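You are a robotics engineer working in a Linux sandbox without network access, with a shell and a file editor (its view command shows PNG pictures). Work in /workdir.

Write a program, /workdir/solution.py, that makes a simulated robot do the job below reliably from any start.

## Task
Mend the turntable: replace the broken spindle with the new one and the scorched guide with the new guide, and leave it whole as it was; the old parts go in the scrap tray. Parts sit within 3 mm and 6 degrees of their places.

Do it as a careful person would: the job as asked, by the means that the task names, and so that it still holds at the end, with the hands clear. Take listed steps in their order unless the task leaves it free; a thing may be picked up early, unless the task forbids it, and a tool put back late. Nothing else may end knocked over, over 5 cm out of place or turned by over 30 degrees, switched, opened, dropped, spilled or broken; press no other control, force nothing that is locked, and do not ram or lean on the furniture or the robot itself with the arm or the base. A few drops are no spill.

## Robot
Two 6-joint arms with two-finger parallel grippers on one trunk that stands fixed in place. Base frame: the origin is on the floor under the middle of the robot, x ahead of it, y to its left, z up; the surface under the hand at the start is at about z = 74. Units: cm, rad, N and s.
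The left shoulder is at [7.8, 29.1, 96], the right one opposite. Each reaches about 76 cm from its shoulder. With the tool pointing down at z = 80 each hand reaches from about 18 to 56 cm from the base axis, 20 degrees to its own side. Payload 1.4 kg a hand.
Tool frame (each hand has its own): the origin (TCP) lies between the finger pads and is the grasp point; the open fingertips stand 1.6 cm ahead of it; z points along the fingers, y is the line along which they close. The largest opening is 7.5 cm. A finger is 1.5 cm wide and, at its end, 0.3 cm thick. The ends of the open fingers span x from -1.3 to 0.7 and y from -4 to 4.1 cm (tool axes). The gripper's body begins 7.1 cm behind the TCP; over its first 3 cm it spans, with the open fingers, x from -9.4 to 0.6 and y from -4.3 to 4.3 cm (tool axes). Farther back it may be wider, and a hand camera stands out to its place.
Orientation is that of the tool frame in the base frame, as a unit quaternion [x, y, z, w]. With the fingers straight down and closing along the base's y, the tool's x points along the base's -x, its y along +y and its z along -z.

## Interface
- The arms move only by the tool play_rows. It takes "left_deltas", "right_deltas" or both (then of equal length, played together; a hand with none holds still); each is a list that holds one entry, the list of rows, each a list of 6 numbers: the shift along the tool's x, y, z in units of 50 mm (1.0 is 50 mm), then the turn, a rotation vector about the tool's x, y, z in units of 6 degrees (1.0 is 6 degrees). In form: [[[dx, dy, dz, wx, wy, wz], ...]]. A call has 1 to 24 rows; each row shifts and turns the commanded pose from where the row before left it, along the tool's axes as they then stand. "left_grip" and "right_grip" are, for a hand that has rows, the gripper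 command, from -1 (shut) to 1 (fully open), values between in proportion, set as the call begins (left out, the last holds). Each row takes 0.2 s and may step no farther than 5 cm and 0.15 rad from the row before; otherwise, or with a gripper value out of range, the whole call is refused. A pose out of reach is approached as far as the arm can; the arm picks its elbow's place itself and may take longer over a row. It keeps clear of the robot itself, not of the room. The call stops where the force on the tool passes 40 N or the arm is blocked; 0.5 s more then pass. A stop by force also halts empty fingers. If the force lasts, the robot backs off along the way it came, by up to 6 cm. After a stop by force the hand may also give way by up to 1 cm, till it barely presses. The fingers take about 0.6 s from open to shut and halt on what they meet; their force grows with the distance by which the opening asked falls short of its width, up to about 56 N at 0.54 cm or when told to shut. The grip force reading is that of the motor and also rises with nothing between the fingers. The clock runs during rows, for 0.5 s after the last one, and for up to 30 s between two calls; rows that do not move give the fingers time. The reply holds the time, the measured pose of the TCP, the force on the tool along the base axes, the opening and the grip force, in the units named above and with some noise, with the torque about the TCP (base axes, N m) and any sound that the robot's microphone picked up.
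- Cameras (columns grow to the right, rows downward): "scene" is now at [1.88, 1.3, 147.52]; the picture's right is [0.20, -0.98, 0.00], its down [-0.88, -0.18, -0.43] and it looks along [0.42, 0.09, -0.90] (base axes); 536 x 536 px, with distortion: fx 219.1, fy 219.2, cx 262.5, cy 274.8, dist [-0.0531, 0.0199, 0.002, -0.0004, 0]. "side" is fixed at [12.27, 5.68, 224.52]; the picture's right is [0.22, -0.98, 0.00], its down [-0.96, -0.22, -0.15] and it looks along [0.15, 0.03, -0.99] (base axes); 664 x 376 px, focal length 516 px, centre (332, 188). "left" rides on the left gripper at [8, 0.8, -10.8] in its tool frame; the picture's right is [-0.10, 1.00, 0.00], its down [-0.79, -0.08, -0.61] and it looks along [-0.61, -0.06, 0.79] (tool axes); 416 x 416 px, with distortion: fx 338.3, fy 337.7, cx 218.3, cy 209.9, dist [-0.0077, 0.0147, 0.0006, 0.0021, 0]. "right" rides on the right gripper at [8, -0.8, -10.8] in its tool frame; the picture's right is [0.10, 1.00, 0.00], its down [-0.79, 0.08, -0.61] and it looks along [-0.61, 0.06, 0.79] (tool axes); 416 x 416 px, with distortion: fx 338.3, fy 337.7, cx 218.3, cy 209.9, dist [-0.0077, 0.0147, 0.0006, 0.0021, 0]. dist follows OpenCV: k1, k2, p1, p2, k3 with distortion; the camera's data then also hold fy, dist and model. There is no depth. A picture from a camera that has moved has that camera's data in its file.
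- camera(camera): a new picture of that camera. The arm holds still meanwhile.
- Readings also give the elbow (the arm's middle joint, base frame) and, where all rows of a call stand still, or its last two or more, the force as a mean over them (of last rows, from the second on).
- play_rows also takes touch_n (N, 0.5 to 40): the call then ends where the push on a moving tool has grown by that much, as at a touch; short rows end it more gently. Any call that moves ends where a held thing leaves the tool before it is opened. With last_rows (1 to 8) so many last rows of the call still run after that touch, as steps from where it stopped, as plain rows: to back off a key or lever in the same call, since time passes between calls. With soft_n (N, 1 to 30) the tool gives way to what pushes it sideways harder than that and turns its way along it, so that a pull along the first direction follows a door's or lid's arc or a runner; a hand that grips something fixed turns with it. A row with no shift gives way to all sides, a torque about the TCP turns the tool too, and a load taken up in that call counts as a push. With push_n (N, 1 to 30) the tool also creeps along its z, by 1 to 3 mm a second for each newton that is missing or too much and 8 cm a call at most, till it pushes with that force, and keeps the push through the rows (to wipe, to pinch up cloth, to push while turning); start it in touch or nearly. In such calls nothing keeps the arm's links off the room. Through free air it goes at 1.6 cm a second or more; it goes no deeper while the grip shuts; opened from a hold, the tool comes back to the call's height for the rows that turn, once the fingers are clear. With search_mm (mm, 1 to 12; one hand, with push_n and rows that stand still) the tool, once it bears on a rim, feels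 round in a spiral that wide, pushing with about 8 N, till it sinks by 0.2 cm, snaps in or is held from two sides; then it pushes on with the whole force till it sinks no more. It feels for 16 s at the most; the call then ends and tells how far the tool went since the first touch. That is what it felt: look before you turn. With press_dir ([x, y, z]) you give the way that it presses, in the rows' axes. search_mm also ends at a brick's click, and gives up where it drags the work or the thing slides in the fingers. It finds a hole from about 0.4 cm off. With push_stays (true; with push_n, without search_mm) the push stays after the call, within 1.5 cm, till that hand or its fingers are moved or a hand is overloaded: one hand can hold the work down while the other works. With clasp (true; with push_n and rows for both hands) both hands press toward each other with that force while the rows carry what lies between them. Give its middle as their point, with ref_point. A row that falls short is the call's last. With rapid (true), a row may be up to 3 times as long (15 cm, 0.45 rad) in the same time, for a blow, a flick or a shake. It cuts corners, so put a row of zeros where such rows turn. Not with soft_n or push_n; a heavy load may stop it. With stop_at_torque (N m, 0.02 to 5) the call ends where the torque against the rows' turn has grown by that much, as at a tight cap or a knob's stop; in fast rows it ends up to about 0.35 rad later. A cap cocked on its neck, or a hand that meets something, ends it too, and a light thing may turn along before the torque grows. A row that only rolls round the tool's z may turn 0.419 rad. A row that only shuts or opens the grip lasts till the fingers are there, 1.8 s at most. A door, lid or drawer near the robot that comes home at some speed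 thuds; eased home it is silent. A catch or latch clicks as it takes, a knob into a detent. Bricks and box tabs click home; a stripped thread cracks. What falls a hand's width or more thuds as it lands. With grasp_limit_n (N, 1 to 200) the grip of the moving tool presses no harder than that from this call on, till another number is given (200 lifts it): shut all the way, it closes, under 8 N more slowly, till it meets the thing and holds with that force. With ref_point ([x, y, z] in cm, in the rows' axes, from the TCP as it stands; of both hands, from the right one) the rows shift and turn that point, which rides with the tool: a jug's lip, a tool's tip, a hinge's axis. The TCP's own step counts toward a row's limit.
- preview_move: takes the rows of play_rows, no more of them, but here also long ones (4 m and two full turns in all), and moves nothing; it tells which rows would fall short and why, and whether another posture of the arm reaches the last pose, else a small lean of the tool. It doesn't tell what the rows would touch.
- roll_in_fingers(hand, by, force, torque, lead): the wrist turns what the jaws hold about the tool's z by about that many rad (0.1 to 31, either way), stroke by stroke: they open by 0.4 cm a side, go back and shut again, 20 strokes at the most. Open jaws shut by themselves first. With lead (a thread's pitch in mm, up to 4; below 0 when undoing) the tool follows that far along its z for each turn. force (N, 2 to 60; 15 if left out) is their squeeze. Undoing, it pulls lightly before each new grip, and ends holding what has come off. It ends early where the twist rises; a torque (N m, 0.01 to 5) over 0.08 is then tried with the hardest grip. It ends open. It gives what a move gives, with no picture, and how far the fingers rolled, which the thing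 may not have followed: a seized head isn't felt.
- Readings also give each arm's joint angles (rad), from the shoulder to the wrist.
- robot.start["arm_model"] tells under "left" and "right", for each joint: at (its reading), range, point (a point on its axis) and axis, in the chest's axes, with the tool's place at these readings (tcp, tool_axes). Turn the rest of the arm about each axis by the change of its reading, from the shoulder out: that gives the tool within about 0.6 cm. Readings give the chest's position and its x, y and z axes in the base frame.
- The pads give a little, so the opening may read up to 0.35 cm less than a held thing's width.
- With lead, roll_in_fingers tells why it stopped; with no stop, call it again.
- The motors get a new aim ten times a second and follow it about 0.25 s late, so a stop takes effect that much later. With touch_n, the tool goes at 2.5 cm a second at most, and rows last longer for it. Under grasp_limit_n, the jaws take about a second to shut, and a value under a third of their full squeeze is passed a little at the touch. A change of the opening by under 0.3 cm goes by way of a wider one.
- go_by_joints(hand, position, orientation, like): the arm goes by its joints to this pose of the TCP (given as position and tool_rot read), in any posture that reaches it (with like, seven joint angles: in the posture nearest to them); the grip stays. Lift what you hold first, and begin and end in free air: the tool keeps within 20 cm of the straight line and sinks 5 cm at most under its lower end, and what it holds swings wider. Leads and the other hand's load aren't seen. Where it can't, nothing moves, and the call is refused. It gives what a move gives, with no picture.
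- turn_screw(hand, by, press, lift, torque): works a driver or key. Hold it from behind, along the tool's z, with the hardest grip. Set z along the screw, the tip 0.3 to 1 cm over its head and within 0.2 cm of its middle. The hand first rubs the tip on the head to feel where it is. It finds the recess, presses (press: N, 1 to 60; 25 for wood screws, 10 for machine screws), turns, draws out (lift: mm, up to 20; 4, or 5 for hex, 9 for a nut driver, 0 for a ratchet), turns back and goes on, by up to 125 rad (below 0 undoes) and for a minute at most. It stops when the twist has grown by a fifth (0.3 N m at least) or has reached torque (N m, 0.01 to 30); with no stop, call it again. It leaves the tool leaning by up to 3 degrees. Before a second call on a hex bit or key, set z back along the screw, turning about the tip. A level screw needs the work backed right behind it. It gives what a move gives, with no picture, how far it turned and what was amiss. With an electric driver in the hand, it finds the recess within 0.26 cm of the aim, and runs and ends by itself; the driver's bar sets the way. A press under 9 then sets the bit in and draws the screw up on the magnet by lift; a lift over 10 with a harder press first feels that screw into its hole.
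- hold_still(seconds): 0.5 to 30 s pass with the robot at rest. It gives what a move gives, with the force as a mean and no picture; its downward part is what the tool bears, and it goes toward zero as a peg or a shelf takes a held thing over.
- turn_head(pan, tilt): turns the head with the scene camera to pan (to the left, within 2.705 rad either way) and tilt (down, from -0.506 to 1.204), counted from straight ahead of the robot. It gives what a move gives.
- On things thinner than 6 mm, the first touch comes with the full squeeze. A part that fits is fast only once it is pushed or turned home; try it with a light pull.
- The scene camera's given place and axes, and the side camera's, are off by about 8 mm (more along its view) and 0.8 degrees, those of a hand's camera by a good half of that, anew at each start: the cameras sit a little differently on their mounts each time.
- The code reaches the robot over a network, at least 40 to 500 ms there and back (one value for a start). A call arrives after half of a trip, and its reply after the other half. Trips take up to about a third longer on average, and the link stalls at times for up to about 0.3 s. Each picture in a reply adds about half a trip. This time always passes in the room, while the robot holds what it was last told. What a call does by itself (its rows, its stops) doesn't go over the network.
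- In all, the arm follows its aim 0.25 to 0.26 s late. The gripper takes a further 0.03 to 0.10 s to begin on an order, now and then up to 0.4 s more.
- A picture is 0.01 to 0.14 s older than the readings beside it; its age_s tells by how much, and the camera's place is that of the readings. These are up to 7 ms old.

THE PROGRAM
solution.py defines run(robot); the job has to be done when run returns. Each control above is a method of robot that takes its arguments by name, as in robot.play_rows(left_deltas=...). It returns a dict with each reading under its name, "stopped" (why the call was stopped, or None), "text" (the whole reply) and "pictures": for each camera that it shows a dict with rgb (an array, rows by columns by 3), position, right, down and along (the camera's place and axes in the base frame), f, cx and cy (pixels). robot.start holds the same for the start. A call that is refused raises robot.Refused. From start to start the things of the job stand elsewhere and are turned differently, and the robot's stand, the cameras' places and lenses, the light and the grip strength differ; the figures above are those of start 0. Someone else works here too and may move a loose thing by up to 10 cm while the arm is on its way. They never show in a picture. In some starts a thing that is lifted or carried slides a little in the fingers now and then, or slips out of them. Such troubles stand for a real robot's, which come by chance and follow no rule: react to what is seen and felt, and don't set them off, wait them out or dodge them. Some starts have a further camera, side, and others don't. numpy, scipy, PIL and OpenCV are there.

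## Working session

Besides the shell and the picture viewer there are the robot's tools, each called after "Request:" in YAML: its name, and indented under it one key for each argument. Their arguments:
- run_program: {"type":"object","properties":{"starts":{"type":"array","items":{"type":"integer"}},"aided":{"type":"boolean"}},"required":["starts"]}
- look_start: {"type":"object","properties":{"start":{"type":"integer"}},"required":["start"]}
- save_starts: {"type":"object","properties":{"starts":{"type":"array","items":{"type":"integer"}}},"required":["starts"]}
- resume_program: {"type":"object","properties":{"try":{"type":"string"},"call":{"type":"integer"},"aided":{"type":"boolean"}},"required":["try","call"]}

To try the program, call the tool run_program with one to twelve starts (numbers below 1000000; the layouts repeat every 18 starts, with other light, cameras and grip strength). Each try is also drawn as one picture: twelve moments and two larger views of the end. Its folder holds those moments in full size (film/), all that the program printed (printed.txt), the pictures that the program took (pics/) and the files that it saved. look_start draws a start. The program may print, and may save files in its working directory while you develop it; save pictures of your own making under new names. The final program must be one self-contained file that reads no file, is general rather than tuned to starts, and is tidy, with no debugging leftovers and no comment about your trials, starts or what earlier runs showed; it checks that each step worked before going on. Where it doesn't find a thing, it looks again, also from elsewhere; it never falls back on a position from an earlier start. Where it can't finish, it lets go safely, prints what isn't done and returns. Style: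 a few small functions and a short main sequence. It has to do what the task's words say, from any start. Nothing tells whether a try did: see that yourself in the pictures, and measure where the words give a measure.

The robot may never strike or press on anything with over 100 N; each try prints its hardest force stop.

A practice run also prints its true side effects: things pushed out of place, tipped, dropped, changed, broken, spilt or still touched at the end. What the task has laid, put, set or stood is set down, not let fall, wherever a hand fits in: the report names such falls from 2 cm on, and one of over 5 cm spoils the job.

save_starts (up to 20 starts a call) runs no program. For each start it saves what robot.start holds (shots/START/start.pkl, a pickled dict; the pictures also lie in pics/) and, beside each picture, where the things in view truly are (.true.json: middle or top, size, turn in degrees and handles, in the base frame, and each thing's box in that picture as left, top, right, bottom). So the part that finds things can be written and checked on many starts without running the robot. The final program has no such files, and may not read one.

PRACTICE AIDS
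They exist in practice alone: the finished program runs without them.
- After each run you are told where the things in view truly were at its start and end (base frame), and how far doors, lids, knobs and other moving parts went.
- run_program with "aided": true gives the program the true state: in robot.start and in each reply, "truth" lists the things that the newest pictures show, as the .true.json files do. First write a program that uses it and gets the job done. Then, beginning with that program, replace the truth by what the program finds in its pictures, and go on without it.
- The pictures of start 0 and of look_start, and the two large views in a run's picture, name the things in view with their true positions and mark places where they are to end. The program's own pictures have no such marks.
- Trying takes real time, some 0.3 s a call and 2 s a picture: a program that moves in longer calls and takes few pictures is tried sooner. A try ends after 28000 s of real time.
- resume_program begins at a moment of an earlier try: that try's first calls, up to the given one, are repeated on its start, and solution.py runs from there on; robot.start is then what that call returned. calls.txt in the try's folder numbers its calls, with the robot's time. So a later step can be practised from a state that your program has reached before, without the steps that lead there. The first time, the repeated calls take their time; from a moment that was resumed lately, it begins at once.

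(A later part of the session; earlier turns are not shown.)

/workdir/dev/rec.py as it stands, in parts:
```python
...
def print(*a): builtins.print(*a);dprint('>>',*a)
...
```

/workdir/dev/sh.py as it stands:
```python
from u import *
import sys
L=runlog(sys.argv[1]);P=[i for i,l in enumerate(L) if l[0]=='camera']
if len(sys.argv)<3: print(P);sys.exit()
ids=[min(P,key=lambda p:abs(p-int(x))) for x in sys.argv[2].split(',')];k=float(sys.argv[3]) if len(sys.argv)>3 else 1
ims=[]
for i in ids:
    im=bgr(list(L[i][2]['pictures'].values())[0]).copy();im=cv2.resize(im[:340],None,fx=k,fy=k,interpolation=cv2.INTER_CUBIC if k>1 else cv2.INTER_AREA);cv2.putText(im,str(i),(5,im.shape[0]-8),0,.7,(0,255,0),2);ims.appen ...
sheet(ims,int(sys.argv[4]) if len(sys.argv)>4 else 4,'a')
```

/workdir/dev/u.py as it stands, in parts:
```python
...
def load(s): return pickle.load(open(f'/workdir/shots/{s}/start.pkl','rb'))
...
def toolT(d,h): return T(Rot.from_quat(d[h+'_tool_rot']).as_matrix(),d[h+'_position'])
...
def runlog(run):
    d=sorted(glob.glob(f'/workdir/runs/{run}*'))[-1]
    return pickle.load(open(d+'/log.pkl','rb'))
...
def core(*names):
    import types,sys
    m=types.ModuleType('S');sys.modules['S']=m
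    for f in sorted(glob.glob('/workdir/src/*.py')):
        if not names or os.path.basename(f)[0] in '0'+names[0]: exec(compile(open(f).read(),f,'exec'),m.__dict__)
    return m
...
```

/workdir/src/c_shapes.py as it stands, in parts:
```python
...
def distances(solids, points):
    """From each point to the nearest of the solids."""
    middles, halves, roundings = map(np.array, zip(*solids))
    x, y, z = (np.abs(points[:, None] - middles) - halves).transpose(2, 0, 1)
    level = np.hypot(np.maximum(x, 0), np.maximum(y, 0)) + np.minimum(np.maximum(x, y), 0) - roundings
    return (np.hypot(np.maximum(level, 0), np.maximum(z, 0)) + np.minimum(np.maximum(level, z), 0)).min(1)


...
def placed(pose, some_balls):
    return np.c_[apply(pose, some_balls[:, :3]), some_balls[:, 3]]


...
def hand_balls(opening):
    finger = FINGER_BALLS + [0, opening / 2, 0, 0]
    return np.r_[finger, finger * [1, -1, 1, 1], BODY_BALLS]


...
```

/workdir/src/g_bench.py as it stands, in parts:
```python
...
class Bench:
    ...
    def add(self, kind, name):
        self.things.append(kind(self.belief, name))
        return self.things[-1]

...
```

```bash
cd /workdir; grep -n "=====" runs/039_start1/dbg.txt; awk '/===== put_platter_back/{f=1} f' runs/039_start1/dbg.txt | head -40 | cut -c1-190; cat dev/ov.py; cat dev/mock.py
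```

```text
1:===== survey 0
23:===== set_platter_aside 36
46:===== find_old_guide 72
50:===== replace_spindle 75
163:===== replace_guide 207
222:===== put_platter_back 280
727:    b.stage=i;dprint('=====',steps[i].__name__,len(r.log)-1);steps[i]()
===== put_platter_back 280
#281 t506 r to [ 32. -42.  97.] err [-0.51 -0.07  0.1 ] [ 0.   0.5 -0.1] trim 10 Fz 0.9 w 1.92   
#282 t509 l to [32.5 59.4 95.3] err [0.1  0.05 0.4 ] [ 0.7 -0.6 -0.2] trim 2 Fz -0.8 w 1.89   
   pic 284 l glass platter OK 0.99/71 chi 0 [37.7  66.5  76.19] yaw 2.0 tilt 1.7  TRUE [38.6, 66.2, 75.2] -92.0 0
#286 t520 r to [ 31.8 -20.9 104.2] err [-0.09 -0.06 -0.3 ] [ 0.1  0.2 -0.6] trim 7 Fz -1.5 w 1.92   
   pic 288 r base OK* 0.90/111 chi 1 [37.19 13.08 79.01] yaw 0.6 tilt 0.1  
   pic 288 r new spindle NO 0.33/35 chi 0 [37.2  13.11 80.63] yaw -90.0 tilt 0.9 rel [0.01 0.03 1.62] TRUE [38.0, 12.8, 79.0] -90.0 0
#290 t527 l to [29.9 54.6 80.4] err [ 0.19  0.01 -0.04] [-0.2 -0.   0.1] trim 3 Fz 1.1 w 2.4   
#291 t530 l to [31.  55.4 78. ] err [0.21 0.01 0.01] [ 0.   0.1 -0.3] trim 5 Fz 0.0 w 2.4   
#292 t531 l to [31.  55.4 78. ] err [ 0.11 -0.07 -0.08] [ 0.1 -0.  -0.3] trim 4 Fz -1.1 w 2.4   
#293 t533 l to [31.7 56.  76.5] err [ 0.08 -0.03  0.01] [ 0.1 -0.  -0.2] trim 4 Fz 0.7 w 2.4   
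#295 t540 l to [31.8 56.  79. ] err [-0.07 -0.22  0.01] [-0.5  0.5 -0.5] trim 11 Fz -5.3 w 0.42   
#296 t542 l to [31.8 56.  80.7] err [-0.05 -0.07 -0.06] [-0.2  0.4 -0.3] trim 12 Fz -4.9 w 0.42   
#299 t554 l to [31.2  2.6 86.4] err [0.25 0.29 0.03] [-0.3 -0.1  0.4] trim 9 Fz -5.2 w 0.42   
   pic 301 r base OK* 1.00/49 chi 1 [37.18 13.08 79.01] yaw 0.5 tilt 0.1  
   pic 301 r new spindle NO 0.17/14 chi 0 [37.2  13.11 80.63] yaw -90.1 tilt 0.9 rel [0.02 0.03 1.62] TRUE [38.0, 12.8, 79.0] -90.0 0
   pic 301 r glass platter NO 1.00/16 chi 0 [37.37 13.39 86.46] yaw 0.9 tilt 0.3 rel [0.2  0.32 7.45] TRUE [38.3, 13.5, 85.0] -91.0 1
   pic 301 r glass platter NO 1.00/16 chi 0 [37.37 13.39 86.46] yaw 0.9 tilt 0.3 rel [0.2  0.32 7.45] TRUE [38.3, 13.5, 85.0] -91.0 1
   pic 301 r glass platter NO 1.00/17 chi 0 [37.37 13.39 86.46] yaw 0.9 tilt 0.3 rel [0.2  0.32 7.45] TRUE [38.3, 13.5, 85.0] -91.0 1
   pic 303 r base OK* 1.00/50 chi 0 [37.18 13.08 79.01] yaw 0.5 tilt 0.1  
   pic 303 r new spindle NO 0.13/11 chi 0 [37.19 13.11 80.63] yaw -90.1 tilt 0.9 rel [0.02 0.03 1.62] TRUE [38.0, 12.8, 79.0] -90.0 0
   pic 303 r glass platter NO 1.00/16 chi 0 [37.37 13.39 86.46] yaw 0.9 tilt 0.3 rel [0.2  0.32 7.45] TRUE [38.3, 13.5, 85.0] -91.0 1
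   pic 303 r glass platter NO 1.00/16 chi 0 [37.37 13.39 86.46] yaw 0.9 tilt 0.3 rel [0.2  0.32 7.45] TRUE [38.3, 13.5, 85.0] -91.0 1
   pic 303 r glass platter NO 1.00/17 chi 0 [37.37 13.39 86.46] yaw 0.9 tilt 0.3 rel [0.2  0.32 7.45] TRUE [38.3, 13.5, 85.0] -91.0 1
   pic 305 r base OK* 1.00/50 chi 0 [37.18 13.08 79.01] yaw 0.5 tilt 0.1  
   pic 305 r new spindle NO 0.13/11 chi 0 [37.19 13.11 80.63] yaw -90.1 tilt 0.9 rel [0.02 0.03 1.62] TRUE [38.0, 12.8, 79.0] -90.0 0
   pic 305 r glass platter NO 1.00/16 chi 0 [37.37 13.39 86.46] yaw 0.9 tilt 0.3 rel [0.2  0.32 7.45] TRUE [38.3, 13.5, 85.0] -91.0 1
   pic 305 r glass platter NO 1.00/16 chi 0 [37.37 13.39 86.46] yaw 0.9 tilt 0.3 rel [0.2  0.32 7.45] TRUE [38.3, 13.5, 85.0] -91.0 1
   pic 305 r glass platter NO 1.00/17 chi 0 [37.37 13.39 86.46] yaw 0.9 tilt 0.3 rel [0.2  0.32 7.45] TRUE [38.3, 13.5, 85.0] -91.0 1
   pic 307 r base OK* 1.00/50 chi 0 [37.18 13.08 79.01] yaw 0.5 tilt 0.1  
   pic 307 r new spindle NO 0.14/12 chi 0 [37.19 13.11 80.63] yaw -90.1 tilt 0.9 rel [0.02 0.03 1.62] TRUE [38.0, 12.8, 79.0] -90.0 0
   pic 307 r glass platter NO 1.00/16 chi 0 [37.37 13.39 86.46] yaw 0.9 tilt 0.3 rel [0.2  0.32 7.45] TRUE [38.3, 13.5, 85.0] -91.0 1
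   pic 307 r glass platter NO 1.00/16 chi 0 [37.37 13.39 86.46] yaw 0.9 tilt 0.3 rel [0.2  0.32 7.45] TRUE [38.3, 13.5, 85.0] -91.0 1
   pic 307 r glass platter NO 1.00/17 chi 0 [37.37 13.39 86.46] yaw 0.9 tilt 0.3 rel [0.2  0.32 7.45] TRUE [38.3, 13.5, 85.0] -91.0 1
   pic 309 r base OK* 1.00/50 chi 0 [37.18 13.08 79.01] yaw 0.5 tilt 0.1  
   pic 309 r new spindle NO 0.12/10 chi 0 [37.19 13.11 80.63] yaw -90.1 tilt 0.9 rel [0.02 0.03 1.62] TRUE [38.0, 12.8, 79.0] -90.0 0
   pic 309 r glass platter NO 1.00/16 chi 0 [37.37 13.39 86.46] yaw 0.9 tilt 0.3 rel [0.2  0.32 7.45] TRUE [38.3, 13.5, 85.0] -91.0 1
   pic 309 r glass platter NO 1.00/16 chi 0 [37.37 13.39 86.46] yaw 0.9 tilt 0.3 rel [0.2  0.32 7.45] TRUE [38.3, 13.5, 85.0] -91.0 1
   pic 309 r glass platter NO 1.00/17 chi 0 [37.37 13.39 86.46] yaw 0.9 tilt 0.3 rel [0.2  0.32 7.45] TRUE [38.3, 13.5, 85.0] -91.0 1
   pic 311 r base OK* 1.00/50 chi 0 [37.18 13.08 79.01] yaw 0.5 tilt 0.1  
from u import *
import sys
S=core('abc');L=runlog(sys.argv[1]);P=[i for i,l in enumerate(L) if l[0]=='camera'];k=float(sys.argv[3]) if len(sys.argv)>3 else 1;ims=[]
for i in [min(P,key=lambda p:abs(p-int(x))) for x in sys.argv[2].split(',')]:
    p=S.Picture(list(L[i][2]['pictures'].values())[0]);O={o['name']:o for o in L[0][2]['obs'] if o['n']==i and o['name']!='fingers'};items=[]
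    for o in O.values():
        if not len(o['pts']): continue
        free=np.unpackbits(o['free']).reshape(416,416).astype(np.float32);v=S.sample(free,p.pixels(S.apply(o['fit'],o['pts']))[None])[0]>.5
        items.append((o['fit'],o['pts'][v][::2],(0,200,0) if o['ok'] else (255,0,255)))
    im=draw(p,items,k)[:int(340*k)].copy();cv2.putText(im,str(i),(5,im.shape[0]-8),0,.7,(0,255,0),2);ims.append(im)
sheet(ims,int(sys.argv[4]) if len(sys.argv)>4 else 4,'a')
import os;os.environ['OMP_NUM_THREADS']=os.environ['OPENBLAS_NUM_THREADS']='1'
from u import *
import sys,time,traceback
S=core();rad=np.radians;OUT=[]
S.print=lambda *a:OUT.append('   >> '+' '.join(map(str,a)))
S.FRICTION=S.PLAY=np.zeros(6);S.STIFFNESS=S.STIFFNESS*1e3
class Robot:
    Refused=KeyError
    def __init__(s,st):
        s.start=load(st);s.T={h:toolT(s.start,h) for h in('left','right')};s.w={'left':7.5,'right':7.5};s.n=s.p=s.rows=0
        s.M={h:inv(s.T[h])@camT(s.start['pictures'][h]) for h in s.T}
    def play_rows(s,**k):
        h='left' if 'left_deltas' in k else 'right';s.n+=1
        for r in k[h+'_deltas'][0]: s.T[h]=s.T[h]@S.from_twist(np.r_[np.array(r[:3])*5,np.array(r[3:])*rad(6)]);s.rows+=1
        if h+'_grip' in k: s.w[h]=(k[h+'_grip']+1)*3.75 if k[h+'_grip']>-1 else s.shut
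        return {'stopped':None,'text':'',h+'_position':s.T[h][:3,3],h+'_tool_rot':Rot.from_matrix(s.T[h][:3,:3]).as_quat(),h+'_grip_width':s.w[h],'heard':'snap',h+'_joint angles':np.insert(S.joint_angles(S.shift(-S.SHOULDERS[h])@s.T[h])*([-1,1,1,1,-1,-1] if h=='left' else 1)+[0,0,0,0,np.pi/2,0],2,0)}
    def camera(s,camera):
        C=s.T[camera]@s.M[camera];s.p+=1
        return {'pictures':{camera:dict(s.start['pictures'][camera],position=C[:3,3],right=C[:3,0],down=C[:3,1],along=C[:3,2])}}
def inview(p,x): return S.sample(p.free,p.locate(x[None,None]))[0,0]>.5
def see(self,p,t): return t.known
def spot(self,p,t,c,reach,surface=74):
    P=self.T[t.name]
    if inview(p,P[:3,3]) and abs(P[:2,3]-c[:2]).max()<reach: t.put(P,S.spread(.1,1));return True
    return False
def free_place(self,arm,part,middle,wish):
    radius=part.radius+1.8
    g=S.level_grid(np.r_[middle[:2],74],36,1.).reshape(-1,3);h=self.base.point
    g=g[(g[:,0]>h[0]-20+radius)&(abs(g[:,1]-h[1])<70-radius)]
    return next(x for x in sorted(g,key=lambda x:np.linalg.norm(x[:2]-wish[:2])) if self.gap(arm,S.balls(np.concatenate([S.circle(r,1,36) for r in np.linspace(0,radius,6)])+x,0),[self.other(arm),part])>.9)
S.Finder.see,S.Finder.spot,S.Finder.free_place=see,spot,free_place;S.observe=lambda *a:True
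for c in (S.Spindle,S.BrokenSpindle,S.Platter): c.orient=lambda s,p:True
_ti=S.Transfer.__init__
def ti(self,b,part,plan):
    _ti(self,b,part,plan);a=plan.arm;a.robot.shut=np.mean(plan.grasp.widths);g=plan.grasp.tool
    f=lambda P:'%.2f/%.0f'%(a.room(P@g),180-np.degrees(S.tilt(P@g)))
    OUT.append('%s:%s o%.0f %s %s'%(''.join(w[0] for w in part.name.split()),a.side[0],plan.grasp.opening,f(part.pose),f(plan.goal)))
S.Transfer.__init__=ti
def go(st,change=None):
    OUT.clear();r=Robot(st);t={}
    for s in ALL:
        if s%18==st%18: t.update(truth(s))
    h=np.array(t['glass platter']['centre']);B=S.shift(h[0],h[1],79)
    P=lambda n,z:S.shift(*t[n]['centre'][:2],z)@S.turn('z',rad(t[n]['yaw']))
    T={'base':B,'scrap tray':B@S.shift(6.5,-32,-2),'drilled block':B@S.shift(-11.5,-25,-3.4),'new guide':P('new guide',74.7),'new spindle':P('new spindle',76.78),'scorched guide':B@S.up(.35)@S.turn('z',rad(-40))}
    if st%18==10: T['new spindle']=S.shift(29.61,-14.31,75.95);T['new spindle'][:3,:3]=Rot.from_matrix([[-.11,.54,-.84],[-.9,-.41,-.15],[-.42,.73,.53]]).as_matrix()
    if change: change(T)
    S.Job.T=T;t0=time.time()
    try: S.run(r)
    except S.GiveUp as e: OUT.append('GIVEUP %s'%e)
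    except Exception: OUT[:]=['CRASH '+traceback.format_exc()[-900:]]
    return '%d %.0fs calls %d pics %d rows %d | '%(st,time.time()-t0,r.n,r.p,r.rows)+' | '.join(OUT)
if __name__=='__main__':
    from multiprocessing import Pool
    for o in Pool(2).imap(go,[int(a) for a in sys.argv[1:]] or range(1,19)): 
        print(o[:1000 if 'CRASH' in o else 330],flush=True)
        if 'CRASH' in o: break
```

```bash
cd /workdir/dev; python ov.py 039_start1 288,301 1.5 2; grep -h "r glass platter OK" ../runs/039_start{0,2,14}/dbg.txt ../runs/036_start{3,4,5,8}/dbg.txt | grep "rel" | awk '{print $7}' | tr '\n' ' '
```

```text
0.96/73 0.97/69 0.99/90 1.00/90 0.99/94 1.00/52 1.00/78 0.96/22 1.00/26 1.00/26 1.00/54 1.00/75 0.97/62 1.00/76 1.00/84 1.00/100 1.00/84 1.00/69 0.99/89 0.98/89 1.00/96 1.00/64 1.00/102 1.00/102 1.00/96 0.98/59 0.91/52 0.98/87 0.98/87 1.00/102 1.00/102 0.92/86 0.99/88 0.98/85 0.95/82 0.99/92 0.96/88 0.97/88 1.00/89 0.98/82 
```

View /workdir/v/a.png

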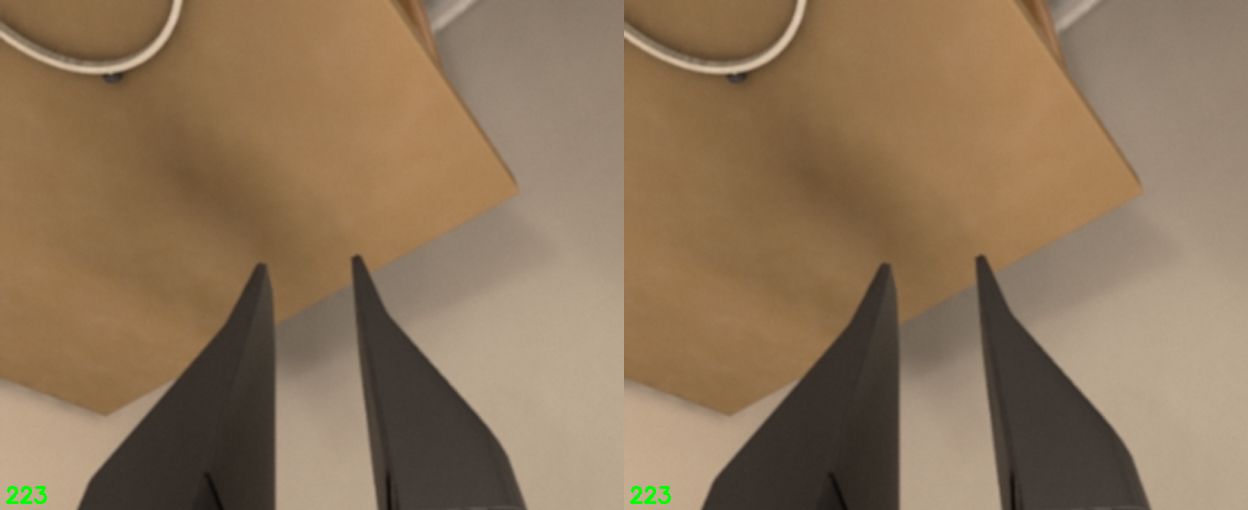

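```bash
cd /workdir/dev; sed -i "s#d=sorted(glob.glob(f'/workdir/runs/{run}\*'))\[-1\]#d=sorted(glob.glob(f'/workdir/runs/{run}*'))[0]#" u.py; grep -n "glob" rp.py sh.py | head; python ov.py 039_start1 288,301 1.5 2
```

```text
rp.py:22:    L=runlog(run);r=Stub(L);b=S.Finder(r);sn=pickle.load(open(sorted(glob.glob(f'/workdir/runs/{run}*'))[-1]+'/snaps.pkl','rb'));j=max(k for k in sn if k<i)
```

View /workdir/v/a.png

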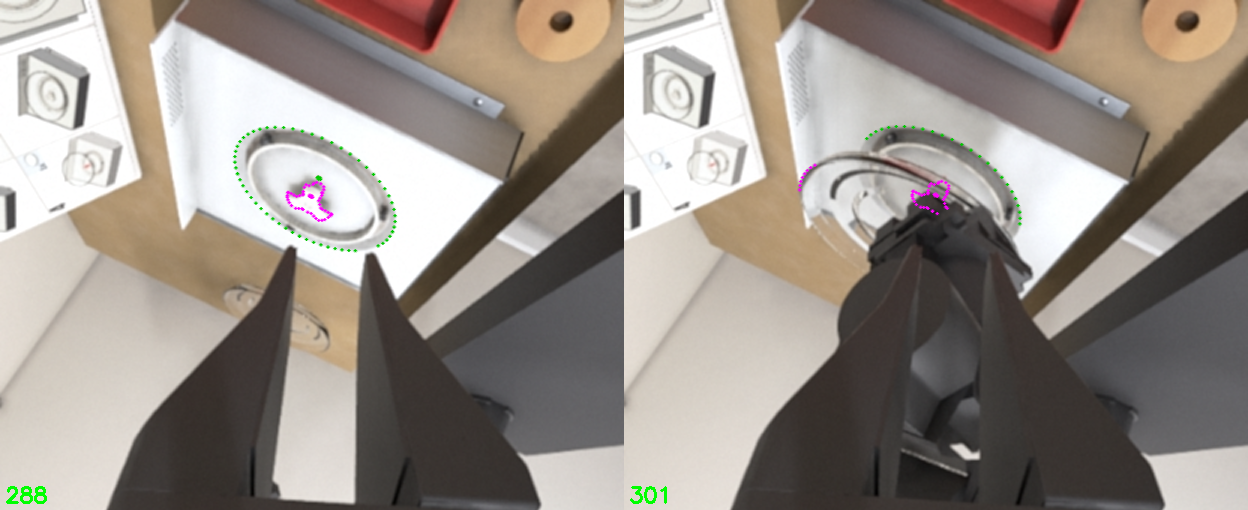

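```bash
cd /workdir/dev; sed -i "s#sorted(glob.glob(f'/workdir/runs/{run}\*'))\[-1\]#sorted(glob.glob(f'/workdir/runs/{run}*'))[0]#" rp.py; cat rp.py; cat > t.py <<'E'
from u import *
L=runlog('039_start10')
c=0
for i,(n,k,o) in enumerate(L):
    if n=='play_rows' and 'out of reach' in o['text']:
        c+=1
        if c<3: print(i,o['left_joint angles'],o['left_position'],o['left_tool_rot'],o['left_elbow'],[l for l in o['text'].split('\n') if 'reach' in l])
E
python t.py; awk '/===== replace_spindle/{f=1} f' ../runs/039_start10/dbg.txt | sed -n 22,48p | cut -c1-190
```

```text
from u import *
import os
os.chdir('/workdir/v');S=core();exec(open('/workdir/dev/rec.py').read(),S.__dict__);S.dprint=print
S.Arm.play=lambda *a,**k:True
class Stub:
    def __init__(s,L): s.L=L;s.start=L[0][2];s.log=L[:1]
    def camera(s,camera): return s.last
    def snap(s): pass
def replay(run,cls=None):
    L=runlog(run);r=Stub(L);r.obs=L[0][2].get('obs');b=(cls or S.Finder)(r)
    def it():
        for i,(n,k,o) in enumerate(L):
            r.last=o;r.log=L[:i+1]
            if n=='play_rows':
                b.left.note(o);b.right.note(o)
            if n=='camera' and k['camera'] in ('left','right'):
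                a=getattr(b,k['camera']);yield i,a,b.look(a)
    return b,it()
def at(run,i):
    """bench as it was at the last snapshot before picture i, and that picture"""
    import base64,zlib
    L=runlog(run);r=Stub(L);b=S.Finder(r);sn=pickle.load(open(sorted(glob.glob(f'/workdir/runs/{run}*'))[0]+'/snaps.pkl','rb'));j=max(k for k in sn if k<i)
    S.SNAP=base64.b64encode(zlib.compress(sn[j]));S.restore(b)
    for n,k,o in L[j:i]:
        if n=='play_rows': b.left.note(o);b.right.note(o)
    r.last=L[i][2];r.log=L[:i+1];a=getattr(b,L[i][1]['camera']);return b,a,b.look(a)
def good(p,pose,shape,free,k=3,half=110):
    """crop with found (green) / missing (magenta) edge samples; pose in the camera frame"""
    E=shape(inv(pose)[:3,3]);px,nr=p.trace(pose,E);d,seen,found=S.match_edges(p,E,px,nr,2,free,.04);g=found&(abs(d)<1.2)
    im=draw(p,[(pose,E.points[g],(0,200,0)),(pose,E.points[seen&~g],(255,0,255))],k);c=np.clip(px[seen].mean(0),half,416-half)
    return im[int((c[1]-half)*k):int((c[1]+half)*k),int((c[0]-half)*k):int((c[0]+half)*k)]
110 [1.145, 0.784, 0.0, 1.466, 0.698, 2.229, 1.339] [31.59, -9.96, 81.05] [-0.123, 0.934, 0.017, 0.334] [14.5, 11.2, 114.7] ["left hand out of reach, approached as far as the arm can: row 19 (row 19: the arm would meet the robot's body; short by 0.5 cm and 0.0 rad)"]
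113 [1.147, 0.784, 0.0, 1.449, 0.717, 2.241, 1.353] [31.74, -10.07, 81.52] [-0.128, 0.932, 0.018, 0.339] [14.5, 11.2, 114.7] ["left hand out of reach, approached as far as the arm can: row 2 (row 2: the arm would meet the robot's body; short by 0.6 cm and 0.017 rad)"]
#100 t197 r to [ 42.2 -20.6 101.3] err [ 0.08 -0.23 -0.11] [ 0.1  0.1 -0.3] trim 3 Fz -1.0 w 5.58   
   pic 102 r scrap tray OK 0.82/83 chi 2 [ 53.88 -18.8   77.01] yaw 0.4 tilt 0.1  TRUE [54.5, -19.0, 75.5] -90.0 0
#103 t201 r to [ 28.2 -15.8  96.3] err [-0.16  0.23  0.05] [ 0.2  0.3 -0.5] trim 6 Fz 0.3 w 5.58   
   pic 105 r new spindle OK 0.90/92 chi 1 [ 29.38 -13.92  76.01] yaw 12.7 tilt 57.7  TRUE [31.5, -14.1, 75.2] -95.0 57
   pic 107 r new spindle OK 1.00/102 chi 0 [ 29.4  -13.93  76.05] yaw -107.3 tilt 57.8  TRUE [31.5, -14.1, 75.2] -95.0 57
#108 t208 r to [ 32. -42.  97.] err [-0.16 -0.15 -0.12] [-0.2  0.3  0.3] trim 3 Fz -0.5 w 5.58   
#111 t215 l to [ 25.7 -14.7  79.2] err [5.51 5.57 1.88] [-1.   5.   1.1] trim 0 Fz 0.4 w 7.04  STOP None 
>> new spindle: there is no way to it; trying again
#114 t219 l to [29.  -9.6 86.7] err [ 2.27  0.35 -5.28] [-0.1 -0.3  0.3] trim 0 Fz -0.4 w 7.04  STOP None 
#115 t224 l to [32. 42. 97.] err [-0.3  -0.13  0.26] [ 1.  -0.1  0.6] trim 11 Fz -2.2 w 7.04   
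#116 t228 r to [ 28.3 -13.6  85.3] err [-0.14  0.03 -0.07] [ 0.1  0.2 -0.2] trim 5 Fz -0.3 w 5.58   
   pic 118 r new spindle OK 1.00/104 chi 3 [ 29.36 -14.    76.07] yaw -107.5 tilt 57.8  TRUE [31.5, -14.1, 75.2] -95.0 57
#119 t234 r to [ 32. -42.  97.] err [-0.27 -0.1  -0.17] [0.1 0.3 0.3] trim 2 Fz 0.2 w 5.58   
#123 t242 l to [ 25.7 -14.8  79.2] err [5.53 5.39 1.35] [-0.5  5.4  0.7] trim 0 Fz 0.4 w 7.04  STOP None 
>> new spindle: there is no way to it; trying again
#126 t245 l to [29.  -9.9 86.2] err [ 2.26  0.49 -5.6 ] [-0.1 -0.1  0. ] trim 0 Fz 0.5 w 7.04  STOP None 
#127 t250 l to [32. 42. 97.] err [-0.68  0.17  0.54] [ 1.4 -0.1  1. ] trim 20 Fz 0.4 w 7.04   
#128 t254 r to [ 28.3 -13.7  85.3] err [0.13 0.08 0.19] [ 0.2  0.2 -0.3] trim 3 Fz 0.2 w 5.58   
   pic 130 r new spindle OK 1.00/104 chi 1 [ 29.37 -14.02  76.1 ] yaw -107.5 tilt 57.8  TRUE [31.5, -14.1, 75.2] -95.0 57
#131 t260 r to [ 32. -42.  97.] err [-0.06  0.14 -0.01] [-0.   0.2  0.4] trim 2 Fz -0.1 w 5.58   
#135 t268 l to [ 25.7 -14.8  79.2] err [7.8  9.19 1.79] [7.6 2.5 2.8] trim 0 Fz 2.6 w 7.07  STOP None 
>> new spindle: there is no way to it; trying again
#138 t274 l to [31.2 -6.6 86.5] err [ 0.28  0.17 -0.03] [ 0.3 -0.2  0.3] trim 1 Fz 0.5 w 7.04   
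#139 t279 l to [32. 42. 97.] err [-0.06 -0.08 -0.08] [ 0.  -0.1  0. ] trim 1 Fz -2.0 w 7.04   
#140 t283 r to [ 28.3 -13.7  85.3] err [0.06 0.19 0.03] [ 0.1  0.2 -0.5] trim 7 Fz -0.1 w 5.58   
   pic 142 r new spindle OK 1.00/106 chi 0 [ 29.37 -14.03  76.12] yaw -107.6 tilt 57.9  TRUE [31.5, -14.1, 75.2] -95.0 57
#143 t289 r to [ 32. -42.  97.] err [-0.34  0.08 -0.14] [-0.2  0.2  0.6] trim 4 Fz -1.3 w 5.58   
```

```bash
cd /workdir/dev; cat > t.py <<'E'
from u import *
S=core()
def info(o,h):
    T=toolT(o,h);B=S.placed(T,S.hand_balls(o[h+'_grip_width']));d=S.distances(S.ROBOT_SOLIDS,B[:,:3])-B[:,3];j=d.argmin()
    return d[j],j-len(B),B[j],o[h+'_joint angles'][0],o[h+'_elbow']
ok=[]
for d in sorted(glob.glob('/workdir/runs/0*')):
    try: L=pickle.load(open(d+'/log.pkl','rb'))
    except Exception: continue
    c=0
    for i,(n,k,o) in enumerate(L):
        if n=='play_rows':
            h='left' if 'left_deltas' in k else 'right'
            if "robot's body" in o['text']:
                c+=1
                if c<8: print(d[-12:],i,h,'%.2f %d %s %s %s'%info(o,h))
            else: ok.append((*info(o,h),d[-12:],i,h))
ok.sort(key=lambda x:x[0]);seen=set()
for x in ok[:400]:
    if x[-3] not in seen and len(seen)<8: seen.add(x[-3]);print('ok %.2f %d %s %s %s'%x[:5],x[5:])
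ok.sort(key=lambda x:-x[3]);seen=set()
for x in ok[:400]:
    if x[-3] not in seen and len(seen)<5: seen.add(x[-3]);print('swing %.2f %d %s %s %s'%x[:5],x[5:])
E
python t.py
```

```text
/039_start10 110 left -0.08 -1 [ 17.703 -13.228  84.678   2.8  ] 1.145 [14.5, 11.2, 114.7]
/039_start10 113 left 0.05 -1 [ 17.85  -13.481  85.001   2.8  ] 1.147 [14.5, 11.2, 114.7]
/039_start10 122 left -0.15 -1 [ 17.555 -13.471  84.282   2.8  ] 1.148 [14.71, 10.69, 114.2]
/039_start10 125 left 0.01 -1 [ 17.703 -13.503  84.241   2.8  ] 1.148 [14.71, 10.69, 114.2]
/039_start10 134 left 2.58 -1 [ 20.103 -10.48   83.31    2.8  ] 1.101 [15.69, 11.0, 113.99]
/039_start10 145 left -0.18 -1 [ 17.615 -13.146  84.815   2.8  ] 1.145 [14.5, 11.12, 114.59]
/039_start10 148 left -0.02 -1 [ 17.778 -13.274  84.918   2.8  ] 1.147 [14.5, 11.08, 114.6]
ok -5.77 -3 [ 11.428 -10.884 112.266   4.2  ] 1.386 [9.02, 13.9, 118.1] ('s/012_start5', 26, 'left')
ok -4.89 -3 [ 12.309  -7.042 113.987   4.2  ] 1.344 [8.6, 18.7, 120.6] ('s/012_start8', 59, 'left')
ok -3.56 -3 [ 13.637  11.417 122.629   4.2  ] 1.1 [3.39, 35.09, 121.2] ('/012_start14', 54, 'left')
ok -3.15 -3 [ 14.054   0.068 110.808   4.2  ] 1.244 [7.59, -25.19, 122.2] ('s/012_start3', 109, 'right')
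ok -2.10 -3 [ 15.099  -0.755 104.563   4.2  ] 1.215 [8.49, -23.2, 121.89] ('/011_start18', 91, 'right')
ok -2.07 -1 [15.732  4.537 91.31   2.8  ] 1.03 [12.1, -19.81, 120.49] ('s/005_start8', 62, 'right')
ok -0.15 -1 [17.085  1.327 94.131  2.8  ] 1.079 [14.79, 13.51, 116.49] ('s/039_start1', 52, 'left')
ok -0.05 -1 [ 17.634 -13.854  84.209   2.8  ] 1.157 [14.58, 10.39, 113.89] ('/039_start10', 221, 'left')
swing -5.77 -3 [ 11.428 -10.884 112.266   4.2  ] 1.386 [9.02, 13.9, 118.1] ('s/012_start5', 26, 'left')
swing -4.89 -3 [ 12.309  -7.042 113.987   4.2  ] 1.344 [8.6, 18.7, 120.6] ('s/012_start8', 59, 'left')
swing -1.34 -3 [ 15.865  11.61  107.279   4.2  ] 1.288 [10.9, -13.0, 117.2] ('s/012_start3', 117, 'right')
swing 2.73 -3 [ 19.931  16.048 116.259   4.2  ] 1.257 [12.39, -10.4, 114.71] ('s/035_start4', 209, 'right')
swing 2.35 -6 [ 17.95   17.642 112.245   2.6  ] 1.234 [11.51, -14.21, 117.88] ('s/035_start3', 235, 'right')
```

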